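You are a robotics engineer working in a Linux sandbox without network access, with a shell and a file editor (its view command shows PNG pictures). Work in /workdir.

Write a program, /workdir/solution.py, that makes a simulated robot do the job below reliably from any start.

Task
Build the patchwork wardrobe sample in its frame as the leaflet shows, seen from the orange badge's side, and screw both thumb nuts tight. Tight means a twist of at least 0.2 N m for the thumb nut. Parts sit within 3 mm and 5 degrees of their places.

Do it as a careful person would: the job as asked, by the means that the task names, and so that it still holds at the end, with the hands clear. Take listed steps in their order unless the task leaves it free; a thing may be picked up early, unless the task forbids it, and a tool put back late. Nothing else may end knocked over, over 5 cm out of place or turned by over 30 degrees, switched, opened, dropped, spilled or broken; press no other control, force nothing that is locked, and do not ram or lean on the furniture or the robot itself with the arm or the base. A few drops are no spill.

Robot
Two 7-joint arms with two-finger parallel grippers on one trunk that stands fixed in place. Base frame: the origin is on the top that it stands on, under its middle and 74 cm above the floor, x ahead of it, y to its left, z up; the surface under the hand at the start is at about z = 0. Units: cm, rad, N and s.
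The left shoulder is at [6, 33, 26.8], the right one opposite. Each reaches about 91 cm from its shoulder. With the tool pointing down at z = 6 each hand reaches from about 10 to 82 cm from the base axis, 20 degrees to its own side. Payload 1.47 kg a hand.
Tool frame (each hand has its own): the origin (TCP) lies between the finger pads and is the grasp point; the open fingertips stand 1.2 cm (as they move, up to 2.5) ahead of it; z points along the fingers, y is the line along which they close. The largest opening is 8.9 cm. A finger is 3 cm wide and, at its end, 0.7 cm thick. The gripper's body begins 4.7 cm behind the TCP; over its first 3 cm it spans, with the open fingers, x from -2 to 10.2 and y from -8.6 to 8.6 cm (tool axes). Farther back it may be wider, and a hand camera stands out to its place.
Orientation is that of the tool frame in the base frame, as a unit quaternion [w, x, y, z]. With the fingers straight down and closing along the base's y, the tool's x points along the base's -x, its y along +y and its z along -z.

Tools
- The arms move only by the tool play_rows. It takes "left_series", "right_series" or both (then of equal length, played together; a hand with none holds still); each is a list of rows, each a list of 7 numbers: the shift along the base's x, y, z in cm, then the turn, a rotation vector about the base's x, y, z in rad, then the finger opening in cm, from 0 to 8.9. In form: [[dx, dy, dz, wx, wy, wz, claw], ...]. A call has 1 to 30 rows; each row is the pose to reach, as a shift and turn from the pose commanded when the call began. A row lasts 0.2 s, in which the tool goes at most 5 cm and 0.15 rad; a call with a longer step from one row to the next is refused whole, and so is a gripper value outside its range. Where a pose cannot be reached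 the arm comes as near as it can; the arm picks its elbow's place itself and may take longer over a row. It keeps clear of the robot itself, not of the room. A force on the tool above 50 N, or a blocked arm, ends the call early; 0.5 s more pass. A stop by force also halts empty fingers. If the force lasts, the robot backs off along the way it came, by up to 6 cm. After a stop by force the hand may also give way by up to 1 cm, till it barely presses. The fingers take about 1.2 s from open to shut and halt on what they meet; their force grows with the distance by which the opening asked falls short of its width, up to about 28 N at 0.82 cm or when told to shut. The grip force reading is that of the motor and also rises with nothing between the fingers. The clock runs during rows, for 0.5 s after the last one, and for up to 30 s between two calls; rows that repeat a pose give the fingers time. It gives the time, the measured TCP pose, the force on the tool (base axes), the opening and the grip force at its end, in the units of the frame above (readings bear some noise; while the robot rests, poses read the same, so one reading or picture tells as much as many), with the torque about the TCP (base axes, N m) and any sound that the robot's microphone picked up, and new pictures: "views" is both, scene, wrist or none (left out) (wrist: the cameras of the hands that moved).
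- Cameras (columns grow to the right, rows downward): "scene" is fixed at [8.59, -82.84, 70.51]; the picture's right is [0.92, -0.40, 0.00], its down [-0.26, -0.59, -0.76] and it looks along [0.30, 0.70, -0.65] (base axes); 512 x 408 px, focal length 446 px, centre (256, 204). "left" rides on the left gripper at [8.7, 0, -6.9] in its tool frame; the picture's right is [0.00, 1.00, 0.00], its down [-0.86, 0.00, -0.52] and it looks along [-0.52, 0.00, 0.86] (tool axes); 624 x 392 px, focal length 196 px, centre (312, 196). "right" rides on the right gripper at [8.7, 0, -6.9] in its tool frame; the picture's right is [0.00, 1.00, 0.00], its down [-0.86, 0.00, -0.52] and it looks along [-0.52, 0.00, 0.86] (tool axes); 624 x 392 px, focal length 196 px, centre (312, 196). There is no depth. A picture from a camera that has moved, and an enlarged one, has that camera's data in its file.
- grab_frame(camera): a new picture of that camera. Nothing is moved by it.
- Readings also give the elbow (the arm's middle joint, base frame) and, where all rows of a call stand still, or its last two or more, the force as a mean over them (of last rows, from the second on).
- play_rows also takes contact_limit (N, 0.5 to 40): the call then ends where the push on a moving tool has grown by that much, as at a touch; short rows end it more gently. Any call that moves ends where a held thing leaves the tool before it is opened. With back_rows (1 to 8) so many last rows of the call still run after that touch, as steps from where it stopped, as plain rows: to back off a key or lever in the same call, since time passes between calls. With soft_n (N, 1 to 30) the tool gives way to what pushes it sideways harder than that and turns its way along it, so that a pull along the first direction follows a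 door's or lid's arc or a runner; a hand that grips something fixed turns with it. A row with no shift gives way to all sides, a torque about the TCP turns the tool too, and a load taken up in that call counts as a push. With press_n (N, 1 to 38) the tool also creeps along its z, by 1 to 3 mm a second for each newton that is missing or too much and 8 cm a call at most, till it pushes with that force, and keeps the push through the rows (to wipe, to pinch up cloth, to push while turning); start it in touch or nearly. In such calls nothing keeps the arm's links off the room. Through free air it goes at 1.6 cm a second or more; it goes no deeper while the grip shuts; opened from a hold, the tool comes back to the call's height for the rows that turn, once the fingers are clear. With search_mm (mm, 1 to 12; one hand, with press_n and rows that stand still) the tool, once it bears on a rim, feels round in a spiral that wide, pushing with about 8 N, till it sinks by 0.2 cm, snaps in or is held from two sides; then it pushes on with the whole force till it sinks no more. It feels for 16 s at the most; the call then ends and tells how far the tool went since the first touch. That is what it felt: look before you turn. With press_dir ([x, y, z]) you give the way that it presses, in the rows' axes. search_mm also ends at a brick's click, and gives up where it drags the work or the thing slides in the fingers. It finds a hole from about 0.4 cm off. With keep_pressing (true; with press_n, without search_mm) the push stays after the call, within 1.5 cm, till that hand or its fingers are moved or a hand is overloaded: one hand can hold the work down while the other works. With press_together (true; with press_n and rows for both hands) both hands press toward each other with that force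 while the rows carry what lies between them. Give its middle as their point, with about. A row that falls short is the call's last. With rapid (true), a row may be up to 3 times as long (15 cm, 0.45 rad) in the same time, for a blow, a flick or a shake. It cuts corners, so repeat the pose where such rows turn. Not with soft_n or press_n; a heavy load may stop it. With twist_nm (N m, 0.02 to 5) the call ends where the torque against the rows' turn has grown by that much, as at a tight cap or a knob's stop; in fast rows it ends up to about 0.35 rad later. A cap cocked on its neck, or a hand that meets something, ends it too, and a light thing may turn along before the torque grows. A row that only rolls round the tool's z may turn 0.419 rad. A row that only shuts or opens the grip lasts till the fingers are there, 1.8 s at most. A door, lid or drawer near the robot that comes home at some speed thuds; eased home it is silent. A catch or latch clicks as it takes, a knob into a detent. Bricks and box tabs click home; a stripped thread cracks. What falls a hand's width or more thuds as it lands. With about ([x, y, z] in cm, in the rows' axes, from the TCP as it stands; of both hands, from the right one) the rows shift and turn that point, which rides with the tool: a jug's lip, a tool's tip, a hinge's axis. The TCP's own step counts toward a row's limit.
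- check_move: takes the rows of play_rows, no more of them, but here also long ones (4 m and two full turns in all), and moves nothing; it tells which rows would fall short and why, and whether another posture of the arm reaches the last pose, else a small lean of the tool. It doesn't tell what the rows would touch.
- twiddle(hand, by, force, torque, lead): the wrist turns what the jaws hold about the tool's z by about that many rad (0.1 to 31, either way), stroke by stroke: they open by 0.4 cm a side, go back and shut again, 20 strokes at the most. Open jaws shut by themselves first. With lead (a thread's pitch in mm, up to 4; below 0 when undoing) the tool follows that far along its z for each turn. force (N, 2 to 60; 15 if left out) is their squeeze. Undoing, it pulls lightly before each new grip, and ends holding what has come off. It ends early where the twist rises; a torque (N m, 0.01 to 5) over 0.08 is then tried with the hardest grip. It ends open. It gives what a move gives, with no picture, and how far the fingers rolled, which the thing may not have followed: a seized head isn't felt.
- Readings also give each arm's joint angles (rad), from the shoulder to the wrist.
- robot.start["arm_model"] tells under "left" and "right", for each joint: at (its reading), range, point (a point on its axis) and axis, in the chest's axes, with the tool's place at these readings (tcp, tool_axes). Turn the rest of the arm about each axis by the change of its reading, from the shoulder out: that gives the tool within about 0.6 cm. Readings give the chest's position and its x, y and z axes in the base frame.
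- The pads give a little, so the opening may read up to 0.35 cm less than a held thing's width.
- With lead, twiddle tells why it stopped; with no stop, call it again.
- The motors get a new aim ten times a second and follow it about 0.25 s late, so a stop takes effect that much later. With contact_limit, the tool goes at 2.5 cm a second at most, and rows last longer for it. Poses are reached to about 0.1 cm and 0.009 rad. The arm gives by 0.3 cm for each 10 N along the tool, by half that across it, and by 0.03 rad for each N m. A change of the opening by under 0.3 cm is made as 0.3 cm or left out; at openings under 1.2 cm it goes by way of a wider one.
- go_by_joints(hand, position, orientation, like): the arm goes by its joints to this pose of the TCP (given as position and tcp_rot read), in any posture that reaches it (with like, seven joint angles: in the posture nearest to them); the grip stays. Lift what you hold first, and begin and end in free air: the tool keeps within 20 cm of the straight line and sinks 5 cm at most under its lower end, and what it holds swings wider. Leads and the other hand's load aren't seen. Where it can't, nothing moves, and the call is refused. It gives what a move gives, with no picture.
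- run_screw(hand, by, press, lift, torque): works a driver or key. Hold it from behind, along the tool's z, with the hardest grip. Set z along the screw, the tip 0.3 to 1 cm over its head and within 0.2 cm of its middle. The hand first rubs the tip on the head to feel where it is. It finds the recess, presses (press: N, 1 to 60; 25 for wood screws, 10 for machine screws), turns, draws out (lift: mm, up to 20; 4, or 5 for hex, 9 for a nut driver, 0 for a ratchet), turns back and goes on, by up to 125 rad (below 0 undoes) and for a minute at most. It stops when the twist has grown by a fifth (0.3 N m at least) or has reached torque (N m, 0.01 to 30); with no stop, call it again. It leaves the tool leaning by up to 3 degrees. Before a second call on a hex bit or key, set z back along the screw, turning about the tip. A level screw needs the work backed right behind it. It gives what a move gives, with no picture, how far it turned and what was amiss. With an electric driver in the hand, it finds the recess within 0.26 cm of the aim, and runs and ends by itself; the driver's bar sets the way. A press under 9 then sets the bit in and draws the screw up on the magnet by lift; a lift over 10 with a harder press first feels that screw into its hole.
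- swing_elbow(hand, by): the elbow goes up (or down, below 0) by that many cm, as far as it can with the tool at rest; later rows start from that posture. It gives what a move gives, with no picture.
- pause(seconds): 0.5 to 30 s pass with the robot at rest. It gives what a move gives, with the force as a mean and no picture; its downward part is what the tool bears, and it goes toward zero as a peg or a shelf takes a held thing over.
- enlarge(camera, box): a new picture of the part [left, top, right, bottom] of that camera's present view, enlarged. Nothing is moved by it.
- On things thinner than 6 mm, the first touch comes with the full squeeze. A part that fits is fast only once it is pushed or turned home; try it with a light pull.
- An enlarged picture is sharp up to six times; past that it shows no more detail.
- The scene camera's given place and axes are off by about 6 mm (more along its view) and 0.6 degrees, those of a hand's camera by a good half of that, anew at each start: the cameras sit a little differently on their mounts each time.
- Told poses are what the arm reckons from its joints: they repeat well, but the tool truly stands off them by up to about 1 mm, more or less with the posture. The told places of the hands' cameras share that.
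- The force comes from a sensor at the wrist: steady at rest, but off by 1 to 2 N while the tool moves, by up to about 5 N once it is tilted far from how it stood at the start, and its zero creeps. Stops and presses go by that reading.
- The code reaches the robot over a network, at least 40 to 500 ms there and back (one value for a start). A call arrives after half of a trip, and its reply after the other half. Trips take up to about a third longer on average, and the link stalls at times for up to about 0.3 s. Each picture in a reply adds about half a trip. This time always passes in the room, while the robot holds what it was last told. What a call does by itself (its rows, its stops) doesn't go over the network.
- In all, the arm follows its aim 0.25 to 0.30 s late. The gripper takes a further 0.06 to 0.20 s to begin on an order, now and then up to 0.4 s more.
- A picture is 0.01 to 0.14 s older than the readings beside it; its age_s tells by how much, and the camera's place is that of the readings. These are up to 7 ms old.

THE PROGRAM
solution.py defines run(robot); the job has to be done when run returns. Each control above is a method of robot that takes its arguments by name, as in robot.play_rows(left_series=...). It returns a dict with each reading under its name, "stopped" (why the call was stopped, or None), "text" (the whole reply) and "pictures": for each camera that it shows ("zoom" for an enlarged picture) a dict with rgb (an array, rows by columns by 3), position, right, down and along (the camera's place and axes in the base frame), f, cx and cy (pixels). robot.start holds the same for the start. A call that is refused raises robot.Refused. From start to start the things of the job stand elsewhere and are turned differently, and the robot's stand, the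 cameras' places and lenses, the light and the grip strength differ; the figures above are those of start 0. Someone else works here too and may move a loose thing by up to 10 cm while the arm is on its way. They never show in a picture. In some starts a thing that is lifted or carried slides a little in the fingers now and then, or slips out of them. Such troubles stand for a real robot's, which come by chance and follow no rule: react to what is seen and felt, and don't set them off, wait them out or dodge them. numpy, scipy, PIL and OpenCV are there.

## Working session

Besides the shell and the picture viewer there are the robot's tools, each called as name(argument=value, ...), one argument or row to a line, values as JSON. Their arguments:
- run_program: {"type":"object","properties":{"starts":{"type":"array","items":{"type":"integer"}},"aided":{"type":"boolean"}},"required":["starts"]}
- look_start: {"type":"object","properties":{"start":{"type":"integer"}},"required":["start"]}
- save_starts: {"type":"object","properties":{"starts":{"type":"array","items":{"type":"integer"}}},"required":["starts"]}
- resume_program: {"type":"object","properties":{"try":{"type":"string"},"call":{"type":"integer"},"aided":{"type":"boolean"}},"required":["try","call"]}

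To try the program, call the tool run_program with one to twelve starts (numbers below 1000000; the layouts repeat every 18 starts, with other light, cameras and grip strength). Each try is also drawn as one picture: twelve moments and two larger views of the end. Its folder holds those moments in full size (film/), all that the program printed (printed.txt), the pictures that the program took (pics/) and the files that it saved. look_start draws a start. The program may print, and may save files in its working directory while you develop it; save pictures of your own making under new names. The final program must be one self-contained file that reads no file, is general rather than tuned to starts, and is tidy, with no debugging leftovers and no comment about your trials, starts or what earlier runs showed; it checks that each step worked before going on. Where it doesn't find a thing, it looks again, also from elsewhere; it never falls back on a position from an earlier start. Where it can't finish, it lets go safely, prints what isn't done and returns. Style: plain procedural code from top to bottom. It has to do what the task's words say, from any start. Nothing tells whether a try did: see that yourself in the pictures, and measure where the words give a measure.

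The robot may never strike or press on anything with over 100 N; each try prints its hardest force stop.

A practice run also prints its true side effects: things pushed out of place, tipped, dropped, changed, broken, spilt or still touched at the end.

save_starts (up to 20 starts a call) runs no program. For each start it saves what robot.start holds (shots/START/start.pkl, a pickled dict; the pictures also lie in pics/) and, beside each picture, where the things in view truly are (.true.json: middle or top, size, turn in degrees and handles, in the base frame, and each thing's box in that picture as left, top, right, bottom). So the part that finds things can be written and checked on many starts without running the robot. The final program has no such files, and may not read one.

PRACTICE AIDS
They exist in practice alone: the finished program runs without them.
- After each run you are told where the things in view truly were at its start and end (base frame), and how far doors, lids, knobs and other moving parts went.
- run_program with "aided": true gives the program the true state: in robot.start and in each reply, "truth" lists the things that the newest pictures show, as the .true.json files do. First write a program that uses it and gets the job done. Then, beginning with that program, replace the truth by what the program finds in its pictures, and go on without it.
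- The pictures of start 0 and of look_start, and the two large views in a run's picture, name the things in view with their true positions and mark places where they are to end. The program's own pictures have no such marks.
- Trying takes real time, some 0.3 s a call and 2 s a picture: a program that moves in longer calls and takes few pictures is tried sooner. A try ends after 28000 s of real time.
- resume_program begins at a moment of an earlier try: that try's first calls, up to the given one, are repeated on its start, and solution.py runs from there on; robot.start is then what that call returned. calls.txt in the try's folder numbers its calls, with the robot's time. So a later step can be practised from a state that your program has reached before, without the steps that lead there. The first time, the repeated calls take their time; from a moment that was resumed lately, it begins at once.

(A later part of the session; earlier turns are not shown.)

```bash
cd /workdir; cat src/m_right.py src/w_run.py
```

```text
# ---------------------------------------------------------------- setting a fallen part upright again

LEANS = (0, 0.3, -0.3, 0.55, -0.55, -0.8, -1.0)    # about the tool's y; the camera limits them one way


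def faces_up(part):
    """The turns of a part's axes that put z through a face that looks up."""
    return [face for face in FACES.as_matrix().round() if (part["pose"][1] @ face)[2, 2] > 0.5]


def grips_on_fallen(part, leans, by_ends=False):
    """Grips over whichever faces of a part look up, at several places along them."""
    kind, grips = part["kind"], []
    for face in faces_up(part):
        length, width, _ = np.abs(SIZE[kind] @ face)
        offsets = (0, 2.3, -2.3, 3.8, -3.8) + (5.2, -5.2, 6.2, -6.2) * by_ends if length > 10 else (0,)
        grips += [grip_on(kind, offset, lean, 0, face, shallow)
                  for offset in offsets for lean in leans for shallow in (0, 0.3) if width < 7.5]
    return grips


def grips_on_nut(part):
    """Grips across a fallen nut's knob or hub, whose middle comes just inside the pads, so that the hand can lean."""
    grips, knob, hub = [], [(0.575, 2.6, inside) for inside in (0.4, 0.2, 0.05)], (1.4, 1.6, 0.12)
    upward = part["pose"][1][2]
    for tilt, bearing, lean in product((0, np.pi / 2, np.pi), (0, np.pi), (0, 0.25, -0.25, 0.5, -0.5)):
        face = turn(np.arctan2(upward[1], upward[0]) * UP) @ turn([0, tilt, 0])
        axes = face @ turn([0, lean, 0]) @ pointing_down(bearing)
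        holds = knob + [hub] * (tilt == np.pi and lean == 0) if face[:, 2] @ upward > 0.5 else []
        for (level, width, inside), aside in product(holds, (0, 0.45, -0.45, 0.9, -0.9)):
            pose = -level * UP - axes @ [aside, 0, FINGERTIP - inside], axes
            grips.append(dict(width=width, opening=width + 0.7 + 1.75 * inside, coming=pose, holding=pose,
                              by_top=False, depth=2.0, cost=0.3 * abs(aside) + 4 * (0.4 - inside)))
    return grips


def meetings(way, step):
    """How the other hand can take a part over by its top: its grip, and the part's pose in the air; the best first."""
    giver, taker, kind = way["hand"], OTHER[way["hand"]], step[0]
    giving, found = posed(hand_shape(way["opening"]), way["holding"]), []
    faces = [np.diag(signs) for signs in ([1, 1, 1], [-1, -1, 1], [1, -1, -1], [-1, 1, -1])]
    for face, offset in product(faces[:2], [0]) if kind == "stile" else product(faces, [1.2, -1.2, 2.3, -2.3]):
        grip = grip_on(kind, offset, face=face)
        one, other = way["holding"][1][:, 2], grip["holding"][1][:, 2]
        room = min(cdist(giving, posed(hand_shape(grip["opening"]), backed(grip["holding"], back))).min()
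                   for back in (0, 3, 6))
        if abs(one @ other) > 0.6 or room < 1.2:
            continue
        across, down = ((one + s * other) / np.linalg.norm(one + s * other) for s in (-1, 1))
        for yaw, place in product((0, 0.4, -0.4), ([28, 0, 36], [36, 0, 38])):
            side = heading(yaw - SIDE[giver] * np.pi / 2)
            axes = np.column_stack([side, -UP, np.cross(side, -UP)]) @ [across, down, np.cross(across, down)]
            pose = place - axes @ (way["holding"][0] + grip["holding"][0]) / 2, axes
            tools = (giver, compose(pose, way["holding"])), (taker, compose(pose, grip["holding"]))
            if all(in_reach(hand, *tool) for hand, tool in tools):
                cost = sum(strain(hand, tool) + 0.1 * wrist_roll(hand, *tool) ** 2 for hand, tool in tools)
                taken = dict(grip_on(kind, offset), hand=taker, part=way["part"], step=step)
                found.append((cost + 2 / min(room, 3) + grip["cost"], grip, taken, pose))
    return [option[1:] for option in sorted(found, key=lambda option: option[0])]


def stile_seats(way):
    """The free sockets that a hand can bring a stile to, each with its step."""
    return [(step, seat) for step in next_steps() for seat in seats(way["hand"], step)
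            if all(in_reach(way["hand"], *pose) for pose in before_seat(way, seat))]


def plan_hand_over(step, part):
    """A plan to take a lying part as it lies and to pass it to the other hand, or None."""
    grips = [grip for grip in grips_on_fallen(part, LEANS[:3]) if step[0] != "nut" and not grip["by_top"]]
    for way in ways_to_take(part, grips)[:30]:
        options = meetings(way, step)
        if options and (step[0] != "stile" or stile_seats(options[0][1])) and can_take(way):
            return dict(way, step=step, then=hand_over)
    return None


def hand_over(plan):
    """Holds the part up for the other hand, which takes it by its top and brings it on."""
    giver, taker, kind = plan["hand"], OTHER[plan["hand"]], plan["step"][0]
    relax(taker)
    for grip, taken, pose in meetings(plan, plan["step"]):
        take = compose(pose, grip["holding"])
        if can_carry(tool_for(pose)):
            carry(tool_for(pose))
            if can_follow(taker, route(taker, state["aim"][taker], backed(take, HOVER), 33.0) + [take]):
                break
    else:
        raise Trouble("the hands cannot meet")
    state["claw"][taker] = grip["opening"] + 0.6
    travel(taker, backed(take, HOVER))
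    check_grip()
    pictures = zoom_pictures(taker, corners_of(kind, pose, 1.5))
    tip = backed(measured(giver), 0.5 - fingertip(plan["width"]))
    sags = [compose(compose(tip, (0 * UP, turn([0, sag, 0]))), compose(inverse(tip), pose))
            for sag in (0, 0.1, -0.1, 0.2, -0.2)]
    fits = [fit_pose(pictures, kind, guess, 0.5, 0.04) for guess in sags]
    seen, share = max(fits, key=lambda fit: fit[1])
    print("! OVER", kind, ((seen[0] - pose[0]) @ pose[1]).round(2), turn_vector(pose[1].T @ seen[1]).round(2), np.round([f[1] for f in fits], 2))  # DEV
    check(share > 0.4, f"the {kind} is not seen clearly in the other hand")
    take = compose(seen, grip["holding"])
    move(taker, *backed(take, 1.5 + GRIP_DEPTH[kind]))
    stopped = move(taker, *take, step=0.4, rest=1, contact_limit=6.0) or set_claw(taker, 0.0)
    print("  over", stopped, state["reply"][taker + "_wrist_force"], state["reply"][giver + "_wrist_force"], finger_gap(taker))  # DEV
    if stopped or abs(finger_gap(taker) - grip["width"]) > 0.4:
        set_claw(taker, grip["opening"] + 0.6)
        move(taker, *backed(take, HOVER))
        raise Trouble(f"the {taker} hand did not get hold of the {kind}")
    let_go(HOVER)
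    state["held"] = dict(taken, pose=inverse(taken["holding"]))
    park(giver)
    if kind == "stile":
        for step, seat in stile_seats(taken):
            if can_carry(*before_seat(taken, seat)):
                return set_in(dict(taken, step=step, seat=seat))
        raise Trouble("the stile cannot be brought to a socket")
    return put_down(taken)


def laid_axes(way, lean=0.0):
    """The held part's axes when the tool leans by that much."""
    return turn([0, lean, 0]) @ pointing_down(0) @ way["holding"][1].T


def tipping_cost(way, lean):
    """A price for letting a nut go with the tool at this lean: low if it is near upright and near the table."""
    axes = laid_axes(way, lean)
    fingers = posed(hand_shape(way["opening"]), way["holding"]) @ axes[2]
    return 0.3 * max((part_shape("nut") @ axes[2]).min() + 0.3 - fingers.min(), 0) - axes[2, 2]


def lay_down(plan):
    """Lays the held part on a handy spot; a nut is tipped as far toward upright as the hand can lean."""
    if plan["part"]["kind"] == "nut":
        leans = sorted(LEANS, key=lambda lean: tipping_cost(plan, lean))
    else:
        leans = [max(LEANS, key=lambda lean: np.abs(laid_axes(plan, lean)[2]).max())]
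    poses = (pose for lean in leans for pose in islice(free_poses(plan["part"], laid_axes(plan, lean)), 150))
    pose = lower_onto_table(poses)
    state["lost"] = plan["part"], pose[0]


def plan_lay_down(step, part):
    """A plan to take a fallen part in any way and to lay it on a handy spot, or None."""
    if step[0] == "nut":
        ways = ways_to_take(part, grips_on_nut(part))
        ways.sort(key=lambda way: way["cost"] + 8 * min(tipping_cost(way, lean) for lean in LEANS))
    else:
        ways = ways_to_take(part, grips_on_fallen(part, LEANS[:5], step[0] in PANELS))
    return next((dict(way, step=step, then=lay_down) for way in ways if can_take(way)), None)


def pulls_on(part, lengths):
    """The drags of these lengths, as (price, shift, overshoot, parts shoved); cheap ones end at an open, handy place.

    Loose parts in the way are shoved on by the overshoot, from which the part comes back to lie clear of them.
    What lies down between a rack's ribs can only go along them.
    """
    points, pulls = posed(part_shape(part["kind"]), part["pose"]), []
    landed = points - points[:, 2].min() * UP
    loose = [other for other in state["parts"] if other is not part and other["rest"] in ("table", "fallen")]
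    fixed = obstacles(part, *loose)
    wedged = min(clearance(points, fixed), 0)
    along_ribs = [rack[1] + back for rack in state["racks"] if clearance(points, [rack]) < -0.3 for back in (0, np.pi)]
    for length, angle, further in product(lengths, along_ribs or np.arange(16) * np.pi / 8, (0.0, 3.0)):
        pull, overshoot = length * heading(angle), further * heading(angle)
        swept = np.concatenate([points + share * (pull + overshoot) for share in np.linspace(0.1, 1, 10)])
        shoved = [other for other in loose
                  if clearance(swept * [1, 1, 0], [box_round(other["kind"], other["pose"])]) < 0.1]
        if bool(shoved) == bool(further):
            middle = points.mean(0) + pull
            awkward = min(abs(polar(hand, middle)[0] - 42) for hand in HANDS) + 2 * max(18 - middle[0], 0)
            gaps = [further * abs(np.sin(angle - box_round(other["kind"], other["pose"])[1])) for other in shoved]
            room = min(clearance(landed + pull, obstacles(part, *shoved)), 3, *gaps)
            room += 0.5 * open_table(landed + pull).clip(0, 3).mean()
            jam = max(wedged - clearance(swept, fixed) - 0.1, 0)
            pulls.append((6 * jam + 0.1 * awkward + 0.2 * length * len(shoved) - room, pull, overshoot, shoved))
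    return sorted(pulls, key=lambda pull: pull[0])


def presses_on(part):
    """Ways to bear on a part's upper face, as (price, opening, pose): with shut fingers, or with one near its edge."""
    size, (position, axes), box = np.array(SIZE[part["kind"]]), part["pose"], box_round(part["kind"], part["pose"])
    face = max(FACES.as_matrix(), key=lambda face: (axes @ face)[2, 2])
    manners = [(0 * UP, 0.0)] + [(0.4 * heading(angle), 0.0) for angle in np.arange(4) * np.pi / 2]
    manners += [(lean * heading(0), 0.7) for lean in (-0.62, -0.5, 0.5, 0.62)]
    shifts = [(0, 0)] + [shift for share in (0.3, -0.3, 0.43, -0.43) for shift in ((share, 0), (0, share))]
    for shift, bearing, (lean, opening) in product(shifts, box[1] + np.arange(8) * np.pi / 4, manners):
        spot = position + axes @ ((face @ [*shift, 0.5] - UP / 2) * size)
        tool = pointing_down(bearing) @ turn(lean)
        lowest = tool @ (np.sign(-tool[2].round(3)) * [1.5, -opening / 2 if opening else 0.7, 0])
        if spot[2] < 12 and not (opening and clearance((spot - 2 * lowest)[None], [box]) < 0.2):
            price = 2 * np.linalg.norm(lean) + 12 * np.sum(np.square(shift)) + opening
            yield price, opening, backed((spot - lowest, tool), FINGERTIP)


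def pushes_on(part, pull):
    """Ways to come behind a part with shut fingers, over the table, a rack or the plate, as (price, opening, pose)."""
    way, points = pull / np.linalg.norm(pull), posed(part_shape(part["kind"]), part["pose"])
    for quarter, height in product(range(4), (0.3, RIB_TOP + 0.2, PLATE_TOP + 0.3)):
        upper = points[points[:, 2] > height + 0.15]
        if len(upper) and points[:, 2].min() < height + 0.3:
            rear = upper[upper @ way < (upper @ way).min() + 1.0].mean(0)
            tip = rear + ((points @ way).min() - rear @ way - (2.2, 1.8)[quarter % 2]) * way
            axes = pointing_down(np.arctan2(way[1], way[0]) + quarter * np.pi / 2)
            yield 2 * (quarter % 2 == 0) + 0.5 * height, 0.0, backed((np.r_[tip[:2], height], axes), FINGERTIP)


def drags_on(part):
    """All ways to slide a part on, with their prices. Under a press a nut may roll, and a rack comes along."""
    racked, with_part, without = on_rack(part["kind"], part["pose"]), obstacles(), obstacles(part)
    pulls = pulls_on(part, (4.0,) if racked else (3.0, 5.0, 8.0))[:5]
    extra = 10 if racked or part["kind"] == "nut" else -4
    starts = [(cost + extra, opening, pose, pulls, True) for cost, opening, pose in presses_on(part)]
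    for pull in pulls_on(part, (6.0, 9.0, 13.0))[:20]:
        starts += [(*start, [pull], False) for start in pushes_on(part, pull[1])]
    for hand, (cost, opening, pose, choices, pressed) in product(HANDS, starts):
        cost += cost_to_reach(hand, pose, opening, without if pressed else with_part) / 2 + cost_of_failures(hand, pose)
        for price, pull, overshoot, shoved in choices if cost < np.inf else []:
            end, boxes = shifted(pose, pull + overshoot), obstacles(part, *shoved) if shoved else without
            price += cost + cost_to_reach(hand, end, opening, boxes) / 2
            if price < np.inf:
                yield price, part, hand, opening, pose, pressed, pull, overshoot, shoved


def drag_out(parts):
    """Slides one of these parts, which the fingers cannot get round, toward open table: pressing on it, or pushing."""
    drags = sorted((drag for part in parts for drag in drags_on(part)), key=lambda drag: drag[0])
    for _, part, hand, opening, pose, pressed, pull, overshoot, shoved in drags[:200]:
        ends = [pose, shifted(pose, pull + overshoot)]
        if room_along(hand, straight(ends, 2.0), hand_shape(opening), obstacles(part, *shoved)) > 0.1:
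            park(OTHER[hand])
            if can_follow(hand, route(hand, state["aim"][hand], backed(pose, HOVER), 33.0) + ends):
                break
    else:
        raise Trouble(f"the {parts[0]['kind']} lies out of the fingers' reach")
    print("! DRAG", part["kind"], hand, opening, pose[0].round(1), pull.round(1), round(_, 1), pressed, [p["kind"] for p in shoved])  # DEV
    before = corners_of(part["kind"], part["pose"])
    state["claw"][hand], state["lost"], part["failed grips"] = opening, (part, before.mean(0) + pull), 0
    state["failed"].append((hand, pose))
    travel(hand, backed(pose, HOVER))
    measure_part(hand, part, 0)
    pose = shifted(pose, (corners_of(part["kind"], part["pose"]) - before).mean(0) * [1, 1, pressed])
    stopped = move(hand, *backed(pose, 2.0), contact_limit=6.0)
    left, _ = descend(hand, pose, 3.0, 0.6 * pressed) if not stopped else (2.0, True)
    check(left < (1.9 if pressed else 0.4), f"the hand met something on its way to the {part['kind']}")
    for other in shoved:
        forget(other)
        state["surveyed"] = False
    force = 4.0 if on_rack(part["kind"], part["pose"]) else 7.0
    manner = dict(press_n=force, press_dir=[0.0, 0.0, -1.0], contact_limit=20.0) if pressed else dict(contact_limit=6.0)
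    for shift in (pull + overshoot, -overshoot * pressed) if shoved else (pull,):
        move(hand, state["aim"][hand][0] + shift, step=0.4, **manner)
        print("!  pulled", measured(hand)[0], state["reply"][hand + "_wrist_force"], state["reply"]["stopped"])  # DEV
    move(hand, *backed(measured(hand), HOVER))
# ---------------------------------------------------------------- the job

MOST_TRIES = 25    # of things done in a row without a further part going in


def get_ready():
    """Notes the start, and brings both hands up with their wrists away from their stops."""
    start = robot.start
    state.update({"reply": start, "held": None, "lost": None, "surveys": 0, "surveyed": False, "done": [], "seated": [],
                  "failed": [], "missed": [], "trying": None, "tries": 0, "far edge": 99.0, "racks": [],
                  "parts": [], "empty stands": [], "frame": {}, "aim": {}, "claw": {}, "mount": {}, "lens": {}})
    for hand in HANDS:
        state["aim"][hand], state["claw"][hand], state["mount"][hand] = measured(hand), WIDE_OPEN, np.zeros(6)
        state["lens"][hand] = {key: start["pictures"][hand][key] for key in ("f", "cx", "cy")}
    for hand in HANDS:
        move(hand, np.r_[state["aim"][hand][0][:2], 38.0], eased_wrist(hand, 0.4))


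def steps_left():
    left = [step for steps in LEAFLET for step in steps]
    for step in state["done"]:
        left.remove(step)
    return left


def missing_parts():
    """Kind and colour of the parts that are still to go in and whose places are not known."""
    known = Counter((part["kind"], part["colour"]) for part in state["parts"])
    return list((Counter(step[:2] for step in steps_left()) - known).elements())


def next_steps():
    """What is left to do of the leaflet's first unfinished step."""
    done = len(state["done"])
    for steps in LEAFLET:
        if done < len(steps):
            return [step for step in steps if step not in state["done"][len(state["done"]) - done:]]
        done -= len(steps)
    return []


def survey():
    """Looks over the table, each time from other places, for the frame and the missing parts."""
    shift = 0.12 * (state["surveys"] % 3)
    state["surveys"] += 1
    pictures = look_round(shift)
    badge = find_badge(pictures)
    check(badge or len(state["frame"]) == 2, "the badge was not found")
    if badge and (len(state["frame"]) < 2 or np.linalg.norm(in_frame("right", [-3, 0, 0])[0][:2] - badge[:2]) > 2):
        for hand in HANDS[::-1]:
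            calibrate(hand, badge, pictures)
    map_table(pictures)
    state["parts"] += find_parts(pictures, missing_parts())
    find_racks()
    missing = missing_parts()
    print("SURVEY missing", missing, [(p["kind"], round(float(p.get("score", 0)), 2)) for p in state["parts"][-3:]])  # DEV
    if "first pictures" not in state:
        state["first pictures"], state["first shift"] = pictures, shift
        state["first parts"] = [(part["kind"], part["colour"], part["pose"]) for part in state["parts"]]
    elif missing:
        state["lost"] = dict(kind=missing[0][0], colour=missing[0][1]), state["frame"]["right"][0]
    state["surveyed"] = True


def find_lost():
    part, near = state["lost"]
    forget(part)
    if not search(part, near):
        print(f"The {part['kind']} was not found again.")
    state["lost"] = None


def make_plan(steps):
    """The simplest plan that brings a part of these steps nearer to its seat, or None."""
    plan = plan_direct(steps)
    for planner, step in product((plan_detour, plan_hand_over, plan_lay_down), steps):
        for part in parts_for(step):
            if plan is None and (planner is plan_detour or part["rest"] == "fallen"):
                plan = planner(step, part)
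    return plan


def do_one(steps):
    """Brings one part of these steps into the frame, or at least into a handier place."""
    for hand in HANDS:
        relax(hand)
    plan = make_plan(steps)
    if plan is None:
        parts = [part for step in steps for part in parts_for(step) if part["rest"] != "stand"]
        check(parts, "no part for the next step is at hand")
        drag_out(parts)
        return
    print("!" * (plan["part"]["rest"] == "fallen") + "PLAN", plan["step"], plan["hand"], plan["part"]["pose"][0].round(1), round(plan["cost"], 1), plan["then"].__name__, state["reply"]["time"])  # DEV
    state["trying"] = plan["hand"], pick_pose(plan)
    if aim_at(plan):
        pick_up(plan)
        plan["then"](plan)


def draw_back():
    """After a mishap: lifts the hands, with what they hold, clear of the grooves, then away from the other arm."""
    held = state["held"]
    hang = SIZE[held["part"]["kind"]][2] if held and held["part"]["kind"] in BARS else 0
    for hand in HANDS:
        position = state["aim"][hand][0]
        if holding(hand) and state["lost"]:
            state["lost"] = held["part"], position
        move(hand, np.r_[position[:2], max(min(28.5 + hang, highest(polar(hand, position)[0])), position[2])])
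        position = state["aim"][hand][0]
        if polar(OTHER[hand], position)[0] < 30 or np.hypot(*position[:2]) < 20:
            move(hand, position + [8, 8 * SIDE[hand], 0])


def set_aside():
    """Frees the hand after a mishap: a stile goes into an empty stand, anything else onto the table."""
    def find_stand():
        carry(tool_for(shifted(stand, 8 * UP)))
        measure_held([state["aim"][held["hand"]]])
        return stand

    held = state["held"]
    park(OTHER[held["hand"]])
    if not holds_part():
        let_go(0)
    elif not held["by_top"]:
        lay_down(held)
    elif held["part"]["kind"] != "stile":
        put_down(held)
    else:
        stands = [(number, compose(pose, (0 * UP, turn(turned * UP))))
                  for number, pose in enumerate(state["empty stands"]) for turned in (0, np.pi)]
        stands = [(number, pose) for number, pose in stands if in_reach(held["hand"], *tool_for(pose))
                  and can_carry(tool_for(shifted(pose, 8 * UP)), tool_for(pose))]
        check(stands, "no empty stand is in reach")
        number, stand = stands[-1]
        feel_in(find_stand, 3.5, 0.15)
        let_go(HOVER)
        state["parts"].append(dict(held["part"], pose=state["empty stands"].pop(number), rest="stand"))
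        state["lost"] = None


def carry_on():
    """Does the next thing that is due."""
    if state["held"]:
        set_aside()
    elif state["lost"]:
        find_lost()
    elif not state["surveyed"]:
        survey()
    else:
        do_one(next_steps())


def let_down():
    """Lowers the held part until it bears on whatever is under it, and lets go."""
    hand = state["held"]["hand"]
    position, axes = state["aim"][hand]
    descend(hand, (np.r_[position[:2], FINGERTIP], axes), 4.0)
    let_go(HOVER)


def look_over():
    """Checks from the front that each panel shows the leaflet's colour in its place."""
    frame = in_frame("right", [0, 0, 0])
    front, pictures = -frame[1][:, 0], close_pictures(posed(cube([-11, 0, 12], [24, 38, 20]), frame))
    for (kind, colour, _), (_, seat) in zip(state["done"], state["seated"]):
        if kind in PANELS:
            points = posed(lattice([np.linspace(-3, 3, 7), [0], [0.9 - SIZE[kind][2]]]), seat) + 0.5 * front
            side = face_colour(pictures, [(points, front)], 50)
            seen = min(SIDE_COLOURS, key=lambda name: np.linalg.norm((side - SIDE_COLOURS[name]) / SIDE_SPREAD))
            print("LOOK", kind, colour, seen, side.round(2))  # DEV
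            check(seen == colour, f"the {kind} {colour} panel is not seen where the leaflet has it")


def works(action, *arguments):
    """Tries an action and tells whether it went through."""
    try:
        action(*arguments)
    except (Trouble, robot.Refused, ValueError, cv2.error) as trouble:
        if isinstance(trouble, ValueError) and not isinstance(trouble, robot.Refused): print("Trace", traceback.format_exc()[-1000:])  # DEV
        print("Mishap:", trouble)
        return False
    return True


def run(the_robot):
    global robot
    robot = the_robot
    get_ready()
    while next_steps() and state["tries"] < MOST_TRIES + 3 * bool(state["held"]):
        state["trying"], state["tries"] = None, state["tries"] + 1
        if not works(carry_on):
            state["surveyed"] &= bool(state["lost"] or state["held"])
            state["failed"] += [state["trying"]] * bool(state["trying"])
            works(draw_back)
    if state["held"]:
        works(let_down)
    built = not next_steps() and works(look_over)
    for hand in HANDS:
        works(park, hand)
    left = [f"{colour} {kind} ({('middle', 'left', 'right')[side]})" for kind, colour, side in steps_left()]
    if built:
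        print("Done: the wardrobe is built and both nuts are tight.")
    else:
        print("Not done:", ", ".join(left) or "all parts are in, but the last look did not bear out their colours")
```

run_program(
  starts=[204,207,211],
)

```text
start 204: the program ran to its end; ended at 3671 s after 1727 calls; force stops 0; side effects: none; picture: runs/050_start204/film.png
truly, at the start (base frame, cm): grooved stile middle [35.0, 37.1, 10.6], turned -73.0 degrees; grooved stile middle [39.7, -48.5, 10.6], turned -65.0 degrees; tall panel middle [47.9, 25.3, 4.0], turned -76.0 degrees; trim strip middle [12.4, 23.0, 0.6], turned -125.0 degrees; medium panel middle [26.0, -34.9, 2.8], turned -87.0 degrees; trim strip middle [19.3, -14.5, 0.6], turned -159.0 degrees; low panel middle [32.3, -58.9, 1.4], turned -45.0 degrees; medium panel middle [43.2, 24.2, 2.8], turned -76.0 degrees; tall panel middle [35.6, -34.4, 4.0], turned -87.0 degrees; trim strip middle [58.3, 1.1, 0.6], turned 46.0 degrees; low panel middle [33.9, 21.9, 2.0], turned -76.0 degrees; medium panel middle [38.5, 23.0, 2.8], turned -76.0 degrees; low panel middle [29.2, 20.7, 2.0], turned -76.0 degrees; trim strip middle [52.5, -11.2, 0.6], turned -80.0 degrees; tall panel middle [30.8, -34.6, 4.0], turned -87.0 degrees; top rail middle [31.2, -5.4, 0.7], turned -93.0 degrees
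truly, at the end (base frame, cm): grooved stile middle [35.0, 37.1, 10.6], turned -73.0 degrees; grooved stile middle [39.7, -48.5, 10.6], turned -65.0 degrees; tall panel middle [48.5, 25.4, 4.0], turned -76.0 degrees; trim strip middle [12.4, 23.0, 0.6], turned -125.0 degrees; medium panel middle [26.0, -34.9, 2.8], turned -87.0 degrees; trim strip middle [19.3, -14.5, 0.6], turned -159.0 degrees; low panel middle [32.3, -58.9, 1.4], turned -45.0 degrees; medium panel middle [43.2, 24.2, 2.8], turned -76.0 degrees; tall panel middle [35.6, -34.4, 4.0], turned -87.0 degrees; trim strip middle [58.3, 1.1, 0.6], turned 46.0 degrees; low panel middle [33.9, 21.9, 2.0], turned -76.0 degrees; medium panel middle [38.5, 23.0, 2.8], turned -76.0 degrees; trim strip middle [12.3, -3.9, 0.6], turned -21.0 degrees; low panel middle [29.2, 20.7, 2.0], turned -76.0 degrees; trim strip middle [52.5, -11.2, 0.6], turned -80.0 degrees; tall panel middle [30.8, -34.6, 4.0], turned -87.0 degrees
nut [47.2 27.6  1.5] [ 0.11  0.95 -0.29] 0.42 0.3
[600] ! SEARCH nut [ -7.8 -27.    2.2] [ 0.68  0.62 -0.39] 0.5 0.0
[614] ! SEARCH nut [51.7 22.8  1.3] [-1. -0. -0.] 0.22 0.0
[646] !PLAN ('nut', 'black', 1) right [ -8.6 -27.    1.9] 2.3 lay_down 1276.8
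[650] Mishap: the nut is not where it was seen
[721] ! SEARCH nut [ -9.8 -36.4   3.7] [ 0.77 -0.34  0.54] 0.16 0.0
[732] ! SEARCH nut [ -7.9 -29.2   2.4] [-0.91 -0.11 -0.41] 0.45 0.0
[744] ! SEARCH nut [  5.7 -27.4   1.3] [-0. -1. -0.] 0.38 1.0
[759] ! SEARCH nut [51.5 23.7  1.3] [ 0.  1. -0.] 0.2 0.0
[759] The nut was not found again.
[759] Mishap: no part for the next step is at hand
[818] ! DRAG nut left 0.0 [48.8 18.5  4.2] [ 2.  -7.8  0. ] 9.5 True []
[824] !  pulled [50.89 10.98  2.44] [-2.5, 3.7, 7.1] None
[894] ! SEARCH nut [49.3 21.2  1.3] [-1. -0.  0.] 0.43 0.3
[907] ! SEARCH nut [51.1 23.5  1.2] [ 0.35  0.93 -0.1 ] 0.21 0.0
[920] ! SEARCH nut [48.4 23.1  1.3] [-0.9   0.42 -0.1 ] 0.34 0.3
[933] ! SEARCH nut [47.8 26.2  1.2] [ 0.52 -0.82  0.26] 0.33 0.3
[943] ! SEARCH nut [48.4 26.4  4.4] [-1.   -0.04 -0.05] 0.25 0.3
[955] ! SEARCH nut [  7.6 -27.5   1.3] [ 0. -1.  0.] 0.4 1.0
[970] ! SEARCH nut [49.2 21.2  1.3] [-1. -0. -0.] 0.4 0.3
[970] The nut was not found again.
[970] Mishap: no part for the next step is at hand
[1029] SURVEY missing [('nut', 'black')] [('nut', 0.39), ('low', 0.31), ('low', 0.3)]
[1097] ! SEARCH nut [49.3 21.2  1.3] [-1. -0. -0.] 0.46 0.3
[1111] ! SEARCH nut [47.8 27.8  2.2] [-0.9   0.38  0.23] 0.33 0.3
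[1121] ! SEARCH nut [47.3 27.4  1.2] [-0.86 -0.49 -0.16] 0.31 0.3
[1133] ! SEARCH nut [  5.9 -29.2   1.5] [-0.18 -0.92 -0.34] 0.3 1.0
[1141] ! SEARCH nut [ -8.  -25.4   1.2] [ 0.88 -0.06  0.48] 0.42 0.0
[1155] ! SEARCH nut [49.2 21.2  1.3] [-1. -0. -0.] 0.39 0.3
[1155] The nut was not found again.
[1157] Mishap: no part for the next step is at hand
[1222] Mishap: the nut is not where it was seen
[1292] ! SEARCH nut [49.2 21.2  1.3] [-1. -0. -0.] 0.38 0.3
[1305] ! SEARCH nut [49.2 21.2  1.3] [-1. -0.  0.] 0.42 0.3
[1318] ! SEARCH nut [49.  22.9  2.2] [-0.92 -0.31  0.23] 0.34 0.3
...
[1688] ! SEARCH nut [47.4 28.7  1.9] [ 0. -1. -0.] 0.34 0.3
[1698] ! SEARCH nut [ -7.5 -26.    1.2] [ 0.59  0.66 -0.47] 0.45 0.1
[1712] ! SEARCH nut [ -7.7 -39.7   0.3] [ 0.09 -0.87  0.49] 0.18 0.0
[1726] ! SEARCH nut [49.1 21.1  2.7] [-1.  0. -0.] 0.36 0.3
[1726] The nut was not found again.
[1727] Not done: metal stile (left), metal stile (right), dark tall (left), red medium (middle), white medi

start 207: the program ran to its end; ended at 2744 s after 2765 calls; force stops 0; side effects: none; picture: runs/050_start207/film.png
truly, at the start (base frame, cm): grooved stile middle [35.4, 45.4, 10.6], turned -98.0 degrees; grooved stile middle [24.4, -41.7, 10.6], turned -97.0 degrees; tall panel middle [38.7, 27.5, 4.0], turned -90.0 degrees; trim strip middle [10.7, -2.4, 0.6], turned 102.0 degrees; medium panel middle [19.0, -29.6, 2.8], turned -92.0 degrees; trim strip middle [8.5, -12.0, 0.6], turned -178.0 degrees; medium panel middle [33.9, 27.5, 2.8], turned -90.0 degrees; trim strip middle [5.5, 12.0, 0.6], turned 84.0 degrees; tall panel middle [28.6, -30.0, 4.0], turned -92.0 degrees; trim strip middle [13.7, 9.2, 0.6], turned -7.0 degrees; medium panel middle [29.1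, 27.6, 2.8], turned -90.0 degrees; trim strip middle [15.3, -1.9, 0.6], turned -99.0 degrees; low panel middle [19.9, 41.8, 1.4], turned 40.0 degrees; trim strip middle [42.2, 12.6, 0.6], turned -133.0 degrees; tall panel middle [23.8, -29.8, 4.0], turned -92.0 degrees; top rail middle [21.6, -1.0, 0.7], turned -90.0 degrees
truly, at the end (base frame, cm): grooved stile middle [35.4, 45.4, 10.6], turned -98.0 degrees; grooved stile middle [24.4, -41.7, 10.6], turned -97.0 degrees; tall panel middle [38.7, 27.5, 4.0], turned -90.0 degrees; trim strip middle [10.7, -2.4, 0.6], turned 102.0 degrees; medium panel middle [19.0, -29.6, 2.8], turned -92.0 degrees; trim strip middle [8.5, -12.0, 0.6], turned -178.0 degrees; low panel middle [15.8, -56.1, 1.4], turned -77.0 degrees; medium panel middle [33.9, 27.5, 2.8], turned -90.0 degrees; trim strip middle [5.5, 12.0, 0.6], turned 84.0 degrees; tall panel middle [28.6, -30.0, 4.0], turned -92.0 degrees; trim strip middle [13.7, 9.2, 0.6], turned -7.0 degrees; low panel middle [9.3, 25.4, 1.4], turned 4.0 degrees; medium panel middle [29.1, 27.6, 2.8], turned -90.0 degrees; trim strip middle [15.3, -1.9, 0.6], turned -99.0 degrees; low panel middle [19.9, 41.8, 1.4], turned 40.0 degrees; trim strip middle [42.2, 12.6, 0.6], turned -133.0 degrees
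[113] !INJECT ('nut', 'black') [14. 16.  9.]
[189] ! SEARCH nut [10.4 26.4  2.3] [-0.25 -0.73 -0.64] 0.32 0.1
[201] ! SEARCH nut [10.3 26.1  2.7] [ 0.79  0.05 -0.62] 0.3 0.0
[215] ! SEARCH nut [42.1 27.4  0.3] [ 0.53 -0.71  0.46] 0.1 0.0
[229] ! SEARCH nut [ 7.6 38.4  0.6] [0.86 0.17 0.49] 0.3 1.0
[238] ! SEARCH nut [ 11.4 -31.1   0.8] [ 0. -0. -1.] 0.39 1.0
[253] ! SEARCH nut [  6.1 -27.3   0.8] [0.8  0.01 0.61] 0.43 1.0
[268] ! SEARCH nut [  8.  -27.5   1. ] [-0.55 -0.6   0.59] 0.51 1.0
[280] ! SEARCH nut [  7.3 -27.2   1.3] [-1.  0. -0.] 0.38 1.0
[297] ! SEARCH nut [4.5 2.8 3.7] [-0.71 -0.69  0.13] 0.24 0.0
[297] The nut was not found again.
[297] Mishap: no part for the next step is at hand
[434] ! DRAG nut left 0.0 [10.9 21.3  4.2] [ 5.7 -5.7  0. ] 9.7 True []
[441] !  pulled [16.59 15.66  2.4 ] [-2.0, 2.1, 5.4] None
[513] ! SEARCH nut [11.  26.4  2.4] [ 0.66 -0.44 -0.61] 0.3 0.1
[525] ! SEARCH nut [10.7 26.3  2.5] [-0.79 -0.11 -0.6 ] 0.3 0.15
[538] ! SEARCH nut [ 6.7 38.8  1.3] [-1.  0.  0.] 0.21 1.0
[551] ! SEARCH nut [ 8.7 37.2  1.3] [-0. -1.  0.] 0.2 1.0
[565] ! SEARCH nut [10.1 34.9  1.3] [ 1. -0.  0.] 0.17 1.0
[571] ! SEARCH nut [11.1 33.   2.1] [-0.91 -0.39 -0.12] 0.5 1.0
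[591] ! SEARCH nut [1.5 4.3 2.7] [ 0.42 -0.91  0.04] 0.27 1.0
[591] The nut was not found again.
[591] Mishap: no part for the next step is at hand
[774] ! DRAG nut left 0.0 [10.4 21.4  4.2] [ 3.1 -7.4  0. ] 10.1 True []
[782] !  pulled [12.28 16.43  2.41] [0.3, 0.1, 0.8] stopped in row 16 (left hand): the force on the tool c
[855] ! SEARCH nut [14.2 25.7  1.2] [ 0. -1. -0.] 0.33 0.3
[867] ! SEARCH nut [14.3 25.6  1.3] [-0.  1. -0.] 0.35 0.3
[880] ! SEARCH nut [ 7.4 38.2  0.6] [-0.16 -0.97 -0.19] 0.24 1.0
[892] ! SEARCH nut [10.4 35.4  1.2] [-0. -1.  0.] 0.2 1.0
[905] ! SEARCH nut [ 8.  38.1  1.3] [-1.  0. -0.] 0.21 1.0
[924] ! SEARCH nut [1.8 4.2 2.7] [ 0.05 -1.    0.09] 0.29 1.0
[924] The nut was not found again.
[924] Mishap: no part for the next step is at hand
[1191] Mishap: the nut lies out of the fingers' reach
[1452] Mishap: the nut lies out of the fingers' reach
[1715] Mishap: the nut lies out of the fingers' reach
[1977] Mishap: the nut lies out of the fingers' reach
[2238] Mishap: the nut lies out of the fingers' reach
[2502] Mishap: the nut lies out of the fingers' reach
[2763] Mishap: the nut lies out of the fingers' reach
[2765] Not done: metal stile (left), metal stile (right), dark tall (left), red medium (middle), white medi

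start 211: the program ran to its end; ended at 3956 s after 2150 calls; force stops 0; side effects: none; picture: runs/050_start211/film.png
truly, at the start (base frame, cm): grooved stile middle [38.9, 70.4, 10.6], turned -104.0 degrees; grooved stile middle [32.9, -17.1, 10.6], turned -84.0 degrees; tall panel middle [44.5, 53.5, 4.0], turned -93.0 degrees; trim strip middle [23.9, 38.5, 0.6], turned 94.0 degrees; medium panel middle [35.9, -3.8, 2.8], turned -92.0 degrees; trim strip middle [20.0, 25.5, 0.6], turned -133.0 degrees; low panel middle [12.2, 9.3, 1.4], turned -162.0 degrees; medium panel middle [39.7, 53.8, 2.8], turned -93.0 degrees; trim strip middle [14.0, 47.0, 0.6], turned 87.0 degrees; tall panel middle [45.5, -4.1, 4.0], turned -92.0 degrees; trim strip middle [52.8, 23.1, 0.6], turned 105.0 degrees; low panel middle [56.0, 47.7, 1.4], turned 110.0 degrees; medium panel middle [34.9, 54.1, 2.8], turned -93.0 degrees; trim strip middle [56.9, 8.9, 0.6], turned -169.0 degrees; low panel middle [9.8, 66.6, 1.4], turned 72.0 degrees; trim strip middle [16.6, -1.9, 0.6], turned -177.0 degrees
truly, at the end (base frame, cm): 
CH low [26.9 56.2  1.8] [-0.   -0.85  0.53] 0.85 0.2
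[1057] ! SEARCH low [ 8.5 65.7  1.4] [-0.  0.  1.] 0.0 0.96
[1071] ! SEARCH low [26.9 56.2  1.7] [-0.    0.85 -0.53] 0.9 0.21
[1072] !PLAN ('low', 'brown', 0) left [25.7 56.3  2.5] 1.6 lay_down 2026.2
[1170] ! SEARCH low [ 22.9 -10.2   1.4] [-0.  0.  1.] 0.72 0.0
[1189] !INJECT ('low', 'brown') [29. 54. 17.]
[1262] ! SEARCH low [29.1 55.7  2.9] [0. 0. 1.] 0.88 0.1
[1264] !PLAN ('low', 'brown', 0) left [29.1 55.7  4.3] 1.1 set_in 2369.2
[1298] !INJECT ('medium', 'white') [26. 56. 16.]
[1370] ! SEARCH medium [28.5 54.7  1.9] [-0.    0.93  0.38] 0.87 0.0
[1373] !PLAN ('medium', 'white', 0) left [30.5 54.6  2.8] 4.7 lay_down 2571.1
[1381] Mishap: the medium is not in the fingers
[1454] ! SEARCH medium [28.5 54.7  2. ] [-0.   -0.93 -0.38] 0.83 0.1
[1457] !PLAN ('medium', 'white', 0) left [30.5 54.6  2.8] 4.7 lay_down 2704.1
[1466] Mishap: the medium is not in the fingers
[1539] ! SEARCH medium [28.5 54.7  2. ] [ 0.    0.92 -0.38] 0.86 0.2
[1553] ! SEARCH medium [28.5 54.7  1.9] [-0.    0.93  0.38] 0.87 0.2
[1567] ! SEARCH medium [28.5 54.7  1.9] [-0.01  0.93  0.38] 0.9 0.2
[1568] ! DRAG medium left 0.0 [29.  47.3  4.4] [ 0.9 13.   0. ] -0.6 False []
[1575] !  pulled [29.85 60.32  4.35] [0.4, -0.6, 0.3] None
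[1646] ! SEARCH medium [29.1 65.4  0.5] [-0. -1.  0.] 0.83 0.0
[1647] !PLAN ('medium', 'white', 0) left [26.9 65.5  0.5] 1.1 hand_over 3032.4
[1661] ! OVER medium [-0.1   0.19 -0.11] [0.   0.   0.05] [0.95 0.32 0.93 0.32 0.4 ]
[1696] !INJECT ('medium', 'white') [30. 54. 18.]
[1771] ! SEARCH medium [33.  55.4  2. ] [-0.  1. -0.] 0.94 0.0
[1775] !PLAN ('medium', 'white', 0) left [30.8 55.2  2. ] 2.4 hand_over 3275.4
[1784] Mishap: the medium did not come up: stopped in row 6 (left hand): the held thing left the tool; the 
[1856] ! SEARCH medium [33.  55.7  2. ] [ 0. -1.  0.] 0.96 0.0
[1859] !PLAN ('medium', 'white', 0) left [30.8 55.5  2. ] 2.6 hand_over 3406.8
[1873] ! OVER medium [-0.05  0.51 -0.05] [-0.01  0.01 -0.07] [0.43 0.33 0.92 0.42 0.4 ]
[1927] !INJECT ('low', 'dark') [30. 57. 16.]
[2000] ! SEARCH low [33.3 58.1  1.8] [ 0.01 -0.86 -0.51] 0.82 0.0
[2006] !PLAN ('low', 'dark', 0) left [34.5 58.   2.5] 1.4 hand_over 3686.8
[2020] ! OVER low [-0.17 -0.12  0.07] [0.03 0.   0.  ] [0.83 0.45 0.67 0.51 0.31]
[2052] !INJECT ('low', 'dark') [28. 54. 17.]
[2125] ! SEARCH low [27.3 55.4  2.1] [-0. -0.  1.] 0.92 0.0
[2132] !PLAN ('low', 'dark', 0) left [27.3 55.4  3.5] 1.8 set_in 3919.5
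[2150] left: drill done
```

```bash
cd /workdir; ls runs/050_start204 runs/050_start207; grep -v -E "CANNOT|ELBOW|like|UNWIND" runs/050_start204/dev.txt | head -60 | cut -c1-200
```

```text
runs/050_start204:
calls.txt
dev.txt
film
film.png
log.pkl
pics
printed.txt
solution.py

runs/050_start207:
calls.txt
dev.txt
film
film.png
log.pkl
pics
printed.txt
solution.py
[78] CAL left [-0.166 -0.428  0.01  -0.006  0.009 -0.    40.667 -6.001  0.002] 0.96
[98] CAL right [-0.046  0.07  -0.479 -0.005 -0.002 -0.005 40.379 -5.956  0.001] 1.0
[98] SURVEY missing [] [('nut', 0.37), ('low', 0.31), ('low', 0.3)]
[100] PLAN ('nut', 'black', 1) right [23.  31.5  1.6] 1.2 set_in 130.5
[103] PART nut [-0.35  0.18  0.01  0.  ] [1. 1.] table
[105] PART nut [-0.    0.02  0.01 -0.  ] [1. 1.] table
[107]   down 0.02 [ 0.1 -0. ] [0.2, 0.2, 0.0] None
[108]   gap 2.48 2.6
[113] !INJECT ('nut', 'black') [23. -7.  9.]
[113] Mishap: injected
[183] ! SEARCH nut [23.  -7.5  1.4] [-0.8  -0.59 -0.03] 0.68 0.0
[186] !PLAN ('nut', 'black', 1) right [23.3 -6.7  1.4] 0.5 lay_down 301.6
[190] PART fallen nut [-0.21  0.26  0.1 ] [ 0.02 -0.01  0.  ] 0.9
[192] PART fallen nut [0.02 0.12 0.06] [ 0. -0.  0.] 0.95
[194]   down -0.02 [ 0.03 -0.  ] [0.3, 0.4, -0.1] None
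[195]   gap 2.48 2.6
[201]   down -0.0 [-0.06 -0.01] [1.5, 0.4, 0.6] stopped in row 15 (right hand): the force on the tool changed by as mu
[273] ! SEARCH nut [23.4 -1.1  0.9] [-0.  0.  1.] 0.88 0.0
[275] PLAN ('nut', 'black', 1) left [23.4 -1.1  1.7] 0.7 set_in 437.4
[278] PART nut [ 0.01  0.14 -0.03 -0.  ] [1. 1.] table
[280] PART nut [-0.02  0.01  0.   -0.  ] [1. 1.] table
[282]   down -0.03 [ 0.05 -0.03] [0.0, -0.1, 0.4] None
[283]   gap 2.67 2.6
[288] !INJECT ('nut', 'black') [46. 23. 13.]
[288] Mishap: injected
[362] ! SEARCH nut [50.8 24.4  1.3] [-0. -1. -0.] 0.19 0.0
[375] ! SEARCH nut [31.9  2.1  1.3] [-0.  1.  0.] 0.32 0.86
[387] ! SEARCH nut [48.3 24.3  1.3] [-0. -1.  0.] 0.32 0.3
[400] ! SEARCH nut [48.9 22.6  1.9] [-0. -1.  0.] 0.32 0.3
[410] ! SEARCH nut [  7.9 -28.    1.3] [-1.  0. -0.] 0.36 1.0
[425] ! SEARCH nut [51.7 22.7  1.3] [-1. -0. -0.] 0.23 0.0
[425] The nut was not found again.
[425] Mishap: no part for the next step is at hand
[484] SURVEY missing [('nut', 'black')] [('nut', 0.39), ('low', 0.31), ('low', 0.3)]
[552] ! SEARCH nut [51.1 22.8  0.8] [-0.  0.  1.] 0.22 0.0
[566] ! SEARCH nut [48.4 22.9  1.8] [-0.94  0.28 -0.18] 0.35 0.3
[579] ! SEARCH nut [47.4 28.3  1.9] [0. 1. 0.] 0.35 0.3
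[590] ! SEARCH nut [47.2 27.6  1.5] [ 0.11  0.95 -0.29] 0.42 0.3
[600] ! SEARCH nut [ -7.8 -27.    2.2] [ 0.68  0.62 -0.39] 0.5 0.0
[614] ! SEARCH nut [51.7 22.8  1.3] [-1. -0. -0.] 0.22 0.0
[646] !PLAN ('nut', 'black', 1) right [ -8.6 -27.    1.9] 2.3 lay_down 1276.8
[650] PART fallen nut [0.28 0.32 0.02] [-0.01 -0.    0.01] 0.13
[650] Mishap: the nut is not where it was seen
[721] ! SEARCH nut [ -9.8 -36.4   3.7] [ 0.77 -0.34  0.54] 0.16 0.0
[732] ! SEARCH nut [ -7.9 -29.2   2.4] [-0.91 -0.11 -0.41] 0.45 0.0
[744] ! SEARCH nut [  5.7 -27.4   1.3] [-0. -1. -0.] 0.38 1.0
[759] ! SEARCH nut [51.5 23.7  1.3] [ 0.  1. -0.] 0.2 0.0
[759] The nut was not found again.
[759] Mishap: no part for the next step is at hand
[817] SURVEY missing [] [('low', 0.31), ('low', 0.3), ('nut', 0.22)]
[818] ! DRAG nut left 0.0 [48.8 18.5  4.2] [ 2.  -7.8  0. ] 9.5 True []
[821] PART nut [-0.06  0.25  0.    0.  ] [0.25 0.21] table
[823]   down 0.73 [ 0.   -0.08] [-1.2, -0.7, 1.4] stopped in row 5 (left hand): the force on the tool changed by as much
[824] !  pulled [50.89 10.98  2.44] [-2.5, 3.7, 7.1] None
[894] ! SEARCH nut [49.3 21.2  1.3] [-1. -0.  0.] 0.43 0.3
[907] ! SEARCH nut [51.1 23.5  1.2] [ 0.35  0.93 -0.1 ] 0.21 0.0
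[920] ! SEARCH nut [48.4 23.1  1.3] [-0.9   0.42 -0.1 ] 0.34 0.3
[933] ! SEARCH nut [47.8 26.2  1.2] [ 0.52 -0.82  0.26] 0.33 0.3
[943] ! SEARCH nut [48.4 26.4  4.4] [-1.   -0.04 -0.05] 0.25 0.3
[955] ! SEARCH nut [  7.6 -27.5   1.3] [ 0. -1.  0.] 0.4 1.0
```

```bash
cd /workdir; cat t28.py t27.py t43.py; cat src/x_dev.py
```

```text
# t28.py RUN call... : pictures taken at or after these calls
from ov import *
d,L=getlog(sys.argv[1]); ps=sorted([q for e in L for s,_ in e.get('shots',[]) for q in s],key=lambda p:int(p['file'].split('_')[0]))
ps+= [p for e in L if e['tag']=='best_fit' for p in e['pictures']]
ims=[]
for c in sys.argv[2:]:
    p=min((p for p in ps if int(p['file'].split('_')[0])>=int(c)),key=lambda p:int(p['file'].split('_')[0])); im=withrgb(d,p)['rgb']; cv2.putText(im,p['file'],(3,18),0,.6,(255,255,0),2); ims.append(im)
mont(ims,min(3,len(ims)),'/tmp/a.png',.7)
# t27.py RUN CALL : overlay of best_fit
from ov import *
d,L=getlog(sys.argv[1]); e=[e for e in L if e['tag']=='best_fit' and e['call']==int(sys.argv[2])][0]
state.update(e['state']); P=[withrgb(d,p) for p in e['pictures']]; _,kind,G=e['args']
for g in G[:3]:
  for w in turned_ways(kind,g):
    pose,share=fit_pose(P,kind,w,0.5,0.15); print(corners_of(kind,pose).mean(0).round(2),pose[1][:,2].round(2),pose[1][2].round(2),round(share,2))
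pose,share=best_fit(P,kind,G); print('best',corners_of(kind,pose).mean(0).round(2),pose[1][:,2].round(2),pose[1][2].round(2),round(share,2))
ims=[draw(p,project(p,posed(part_seen_from(kind,(p['position']-pose[0])@pose[1]),pose))) for p in P]
mont(ims,2,'/tmp/a.png',1)
# t43.py idx... : nut swarm + fit on logged nut searches
from ov import *
N=pickle.load(open('/workdir/nuts.pkl','rb'))
if len(sys.argv)<2:
    for i,e in enumerate(N): print(i,e['run'][-3:],e['line'].replace('! SEARCH nut ',''),end=' | ' if i%2==0 else '\n')
ims=[]
for i in map(int,sys.argv[1:]):
    e=N[i]; state.update(e['state']); state.setdefault('racks',[]); P=[withrgb(None,p) for p in e['pictures']]; t=time.time()
    part=dict(kind='nut',colour='black'); O=outlined_poses(P,part,corners_of('nut',e['guesses'][0]).mean(0)); t1=time.time()
    F=[]; tilts = [0 * UP] + [np.pi / 2 * heading(angle) for angle in np.arange(5) * np.pi / 5]
    pose,share=best_fit(P,'nut',[with_axes('nut',O[0],turn(tilt)) for tilt in tilts]+O[:1])
    print(i,e['line'][-48:],'->',corners_of('nut',pose).mean(0).round(1),pose[1][:,2].round(2),round(share,2),[round(float(f[0][1][2,2]),1) for f in F],round(t1-t),round(time.time()-t1))
    for p in P[:3]:
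        c=project(p,corners_of('nut',pose).mean(0)); r=2.2*p['f']/np.linalg.norm(p['position']-pose[0]); k=130/r
        im=draw(p,project(p,posed(part_seen_from('nut',(p['position']-pose[0])@pose[1]),pose)),k)
        ims.append(cv2.getRectSubPix(im,(260,260),tuple(map(float,c*k))))
if ims: mont(ims,6,'/tmp/a.png',1)
# ---- DEV harness
import pickle, copy, traceback
np.set_printoptions(suppress=True, linewidth=200)
LOG, SHOTS, TEXT, BRIEF, HOOK = [], [], [], [], []


class Counting:
    def __init__(self, r):
        self.r, self.n, self.start, self.Refused = r, 0, r.start, r.Refused

    def __getattr__(self, name):
        def call(**k):
            self.n += 1
            reply = getattr(self.r, name)(**k)
            why = reply.get("stopped") or ""
            if "limit at" in why or "blocked" in why:
                h = k.get("hand") or ("left" if "left_series" in k else "right")
                print("!HIT", [f.name for f in traceback.extract_stack()[-6:-1]][::-1], h, reply[h + "_position"], why[20:80], reply[h + "_elbow"])
            for key, p in (reply.get("pictures") or {}).items():
                p["file"] = f"{self.n:03d}_{key}"
            return reply
        return call


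def _slim(x):
    if isinstance(x, dict):
        return {k: _slim(v) for k, v in x.items() if k not in ("rgb", "pictures", "choices", "then")}
    if isinstance(x, (list, tuple)):
        return type(x)(_slim(v) for v in x)
    return x


def _state(full=False):
    return _slim({k: v for k, v in state.items() if full or k not in ("free spots", "bare", "room", "first pictures")})


_print, _run, _zoom, _get_ready = print, run, zoom_pictures, get_ready


def print(*a, end="\n"):
    line = " ".join(str(x) for x in a)
    TEXT.append(f"[{robot.n}] " + line + end)
    if line != "Mishap: injected" and line.startswith(("Mishap", "left", "Trace", "Not done", "Done", "The ", "!")) or line.startswith("SURVEY missing [("):
        BRIEF.append(f"[{robot.n}] " + line[:1100 if line.startswith("Trace") else 170 if line.startswith("!HIT") else 100])


def zoom_pictures(*a, **k):
    pictures = _zoom(*a, **k)
    SHOTS.append((_slim(pictures), {"reply": _slim(state["reply"])}))
    return pictures


def _logged(f, tag=None, full=False):
    def g(*a):
        entry = dict(tag=tag or f.__name__, args=_slim(a), call=robot.n, state=_state(full))
        if f.__name__ in ("find_parts", "newly_filled", "best_fit"):
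            entry["pictures"] = entry["args"][0]
        n = len(SHOTS)
        try:
            return f(*a)
        finally:
            if not full:
                entry["shots"] = SHOTS[n:]
            LOG.append(entry)
    g.__name__ = f.__name__
    return g


measure_part, measure_held, measure_frame, is_seated, hand_over, best_fit = map(_logged, (measure_part, measure_held, measure_frame, is_seated, hand_over, best_fit))
find_parts, newly_filled = _logged(find_parts, None, True), _logged(newly_filled, None, True)
do_one, find_lost, set_aside = (_logged(f, "step", True) for f in (do_one, find_lost, set_aside))


def get_ready():
    if robot.start["time"] < 1:
        return _get_ready()
    saved = pickle.load(open("/workdir/resume.pkl", "rb"))
    state.update({"tries": 0, "missed": []}, **saved["state"])
    robot.n = saved["call"]
    for hook in HOOK:
        hook()


def run(r):
    try:
        _run(Counting(r))
    except SystemExit:
        pass
    except Exception:
        print("Trace", traceback.format_exc()[-1000:])
    open("dev.txt", "w").write("".join(TEXT))
    _print("\n".join(BRIEF if len(BRIEF) < 60 else BRIEF[:52] + ["..."] + BRIEF[-6:]))
    LOG.sort(key=lambda e: e["call"])
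    pickle.dump(LOG, open("log.pkl", "wb"))
```

```bash
cd /workdir; python3 t28.py 050_start204 355 357 359 377 379 381; cp /tmp/a.png /tmp/b.png; python3 t28.py 050_start207 178 181 184 186 193 196; ls runs/050_start204/film
```

```text
00_0s.png
01_51s.png
02_152s.png
03_238s.png
04_423s.png
05_906s.png
06_1150s.png
07_1584s.png
08_1959s.png
09_2442s.png
10_3331s.png
11_3671s.png
```

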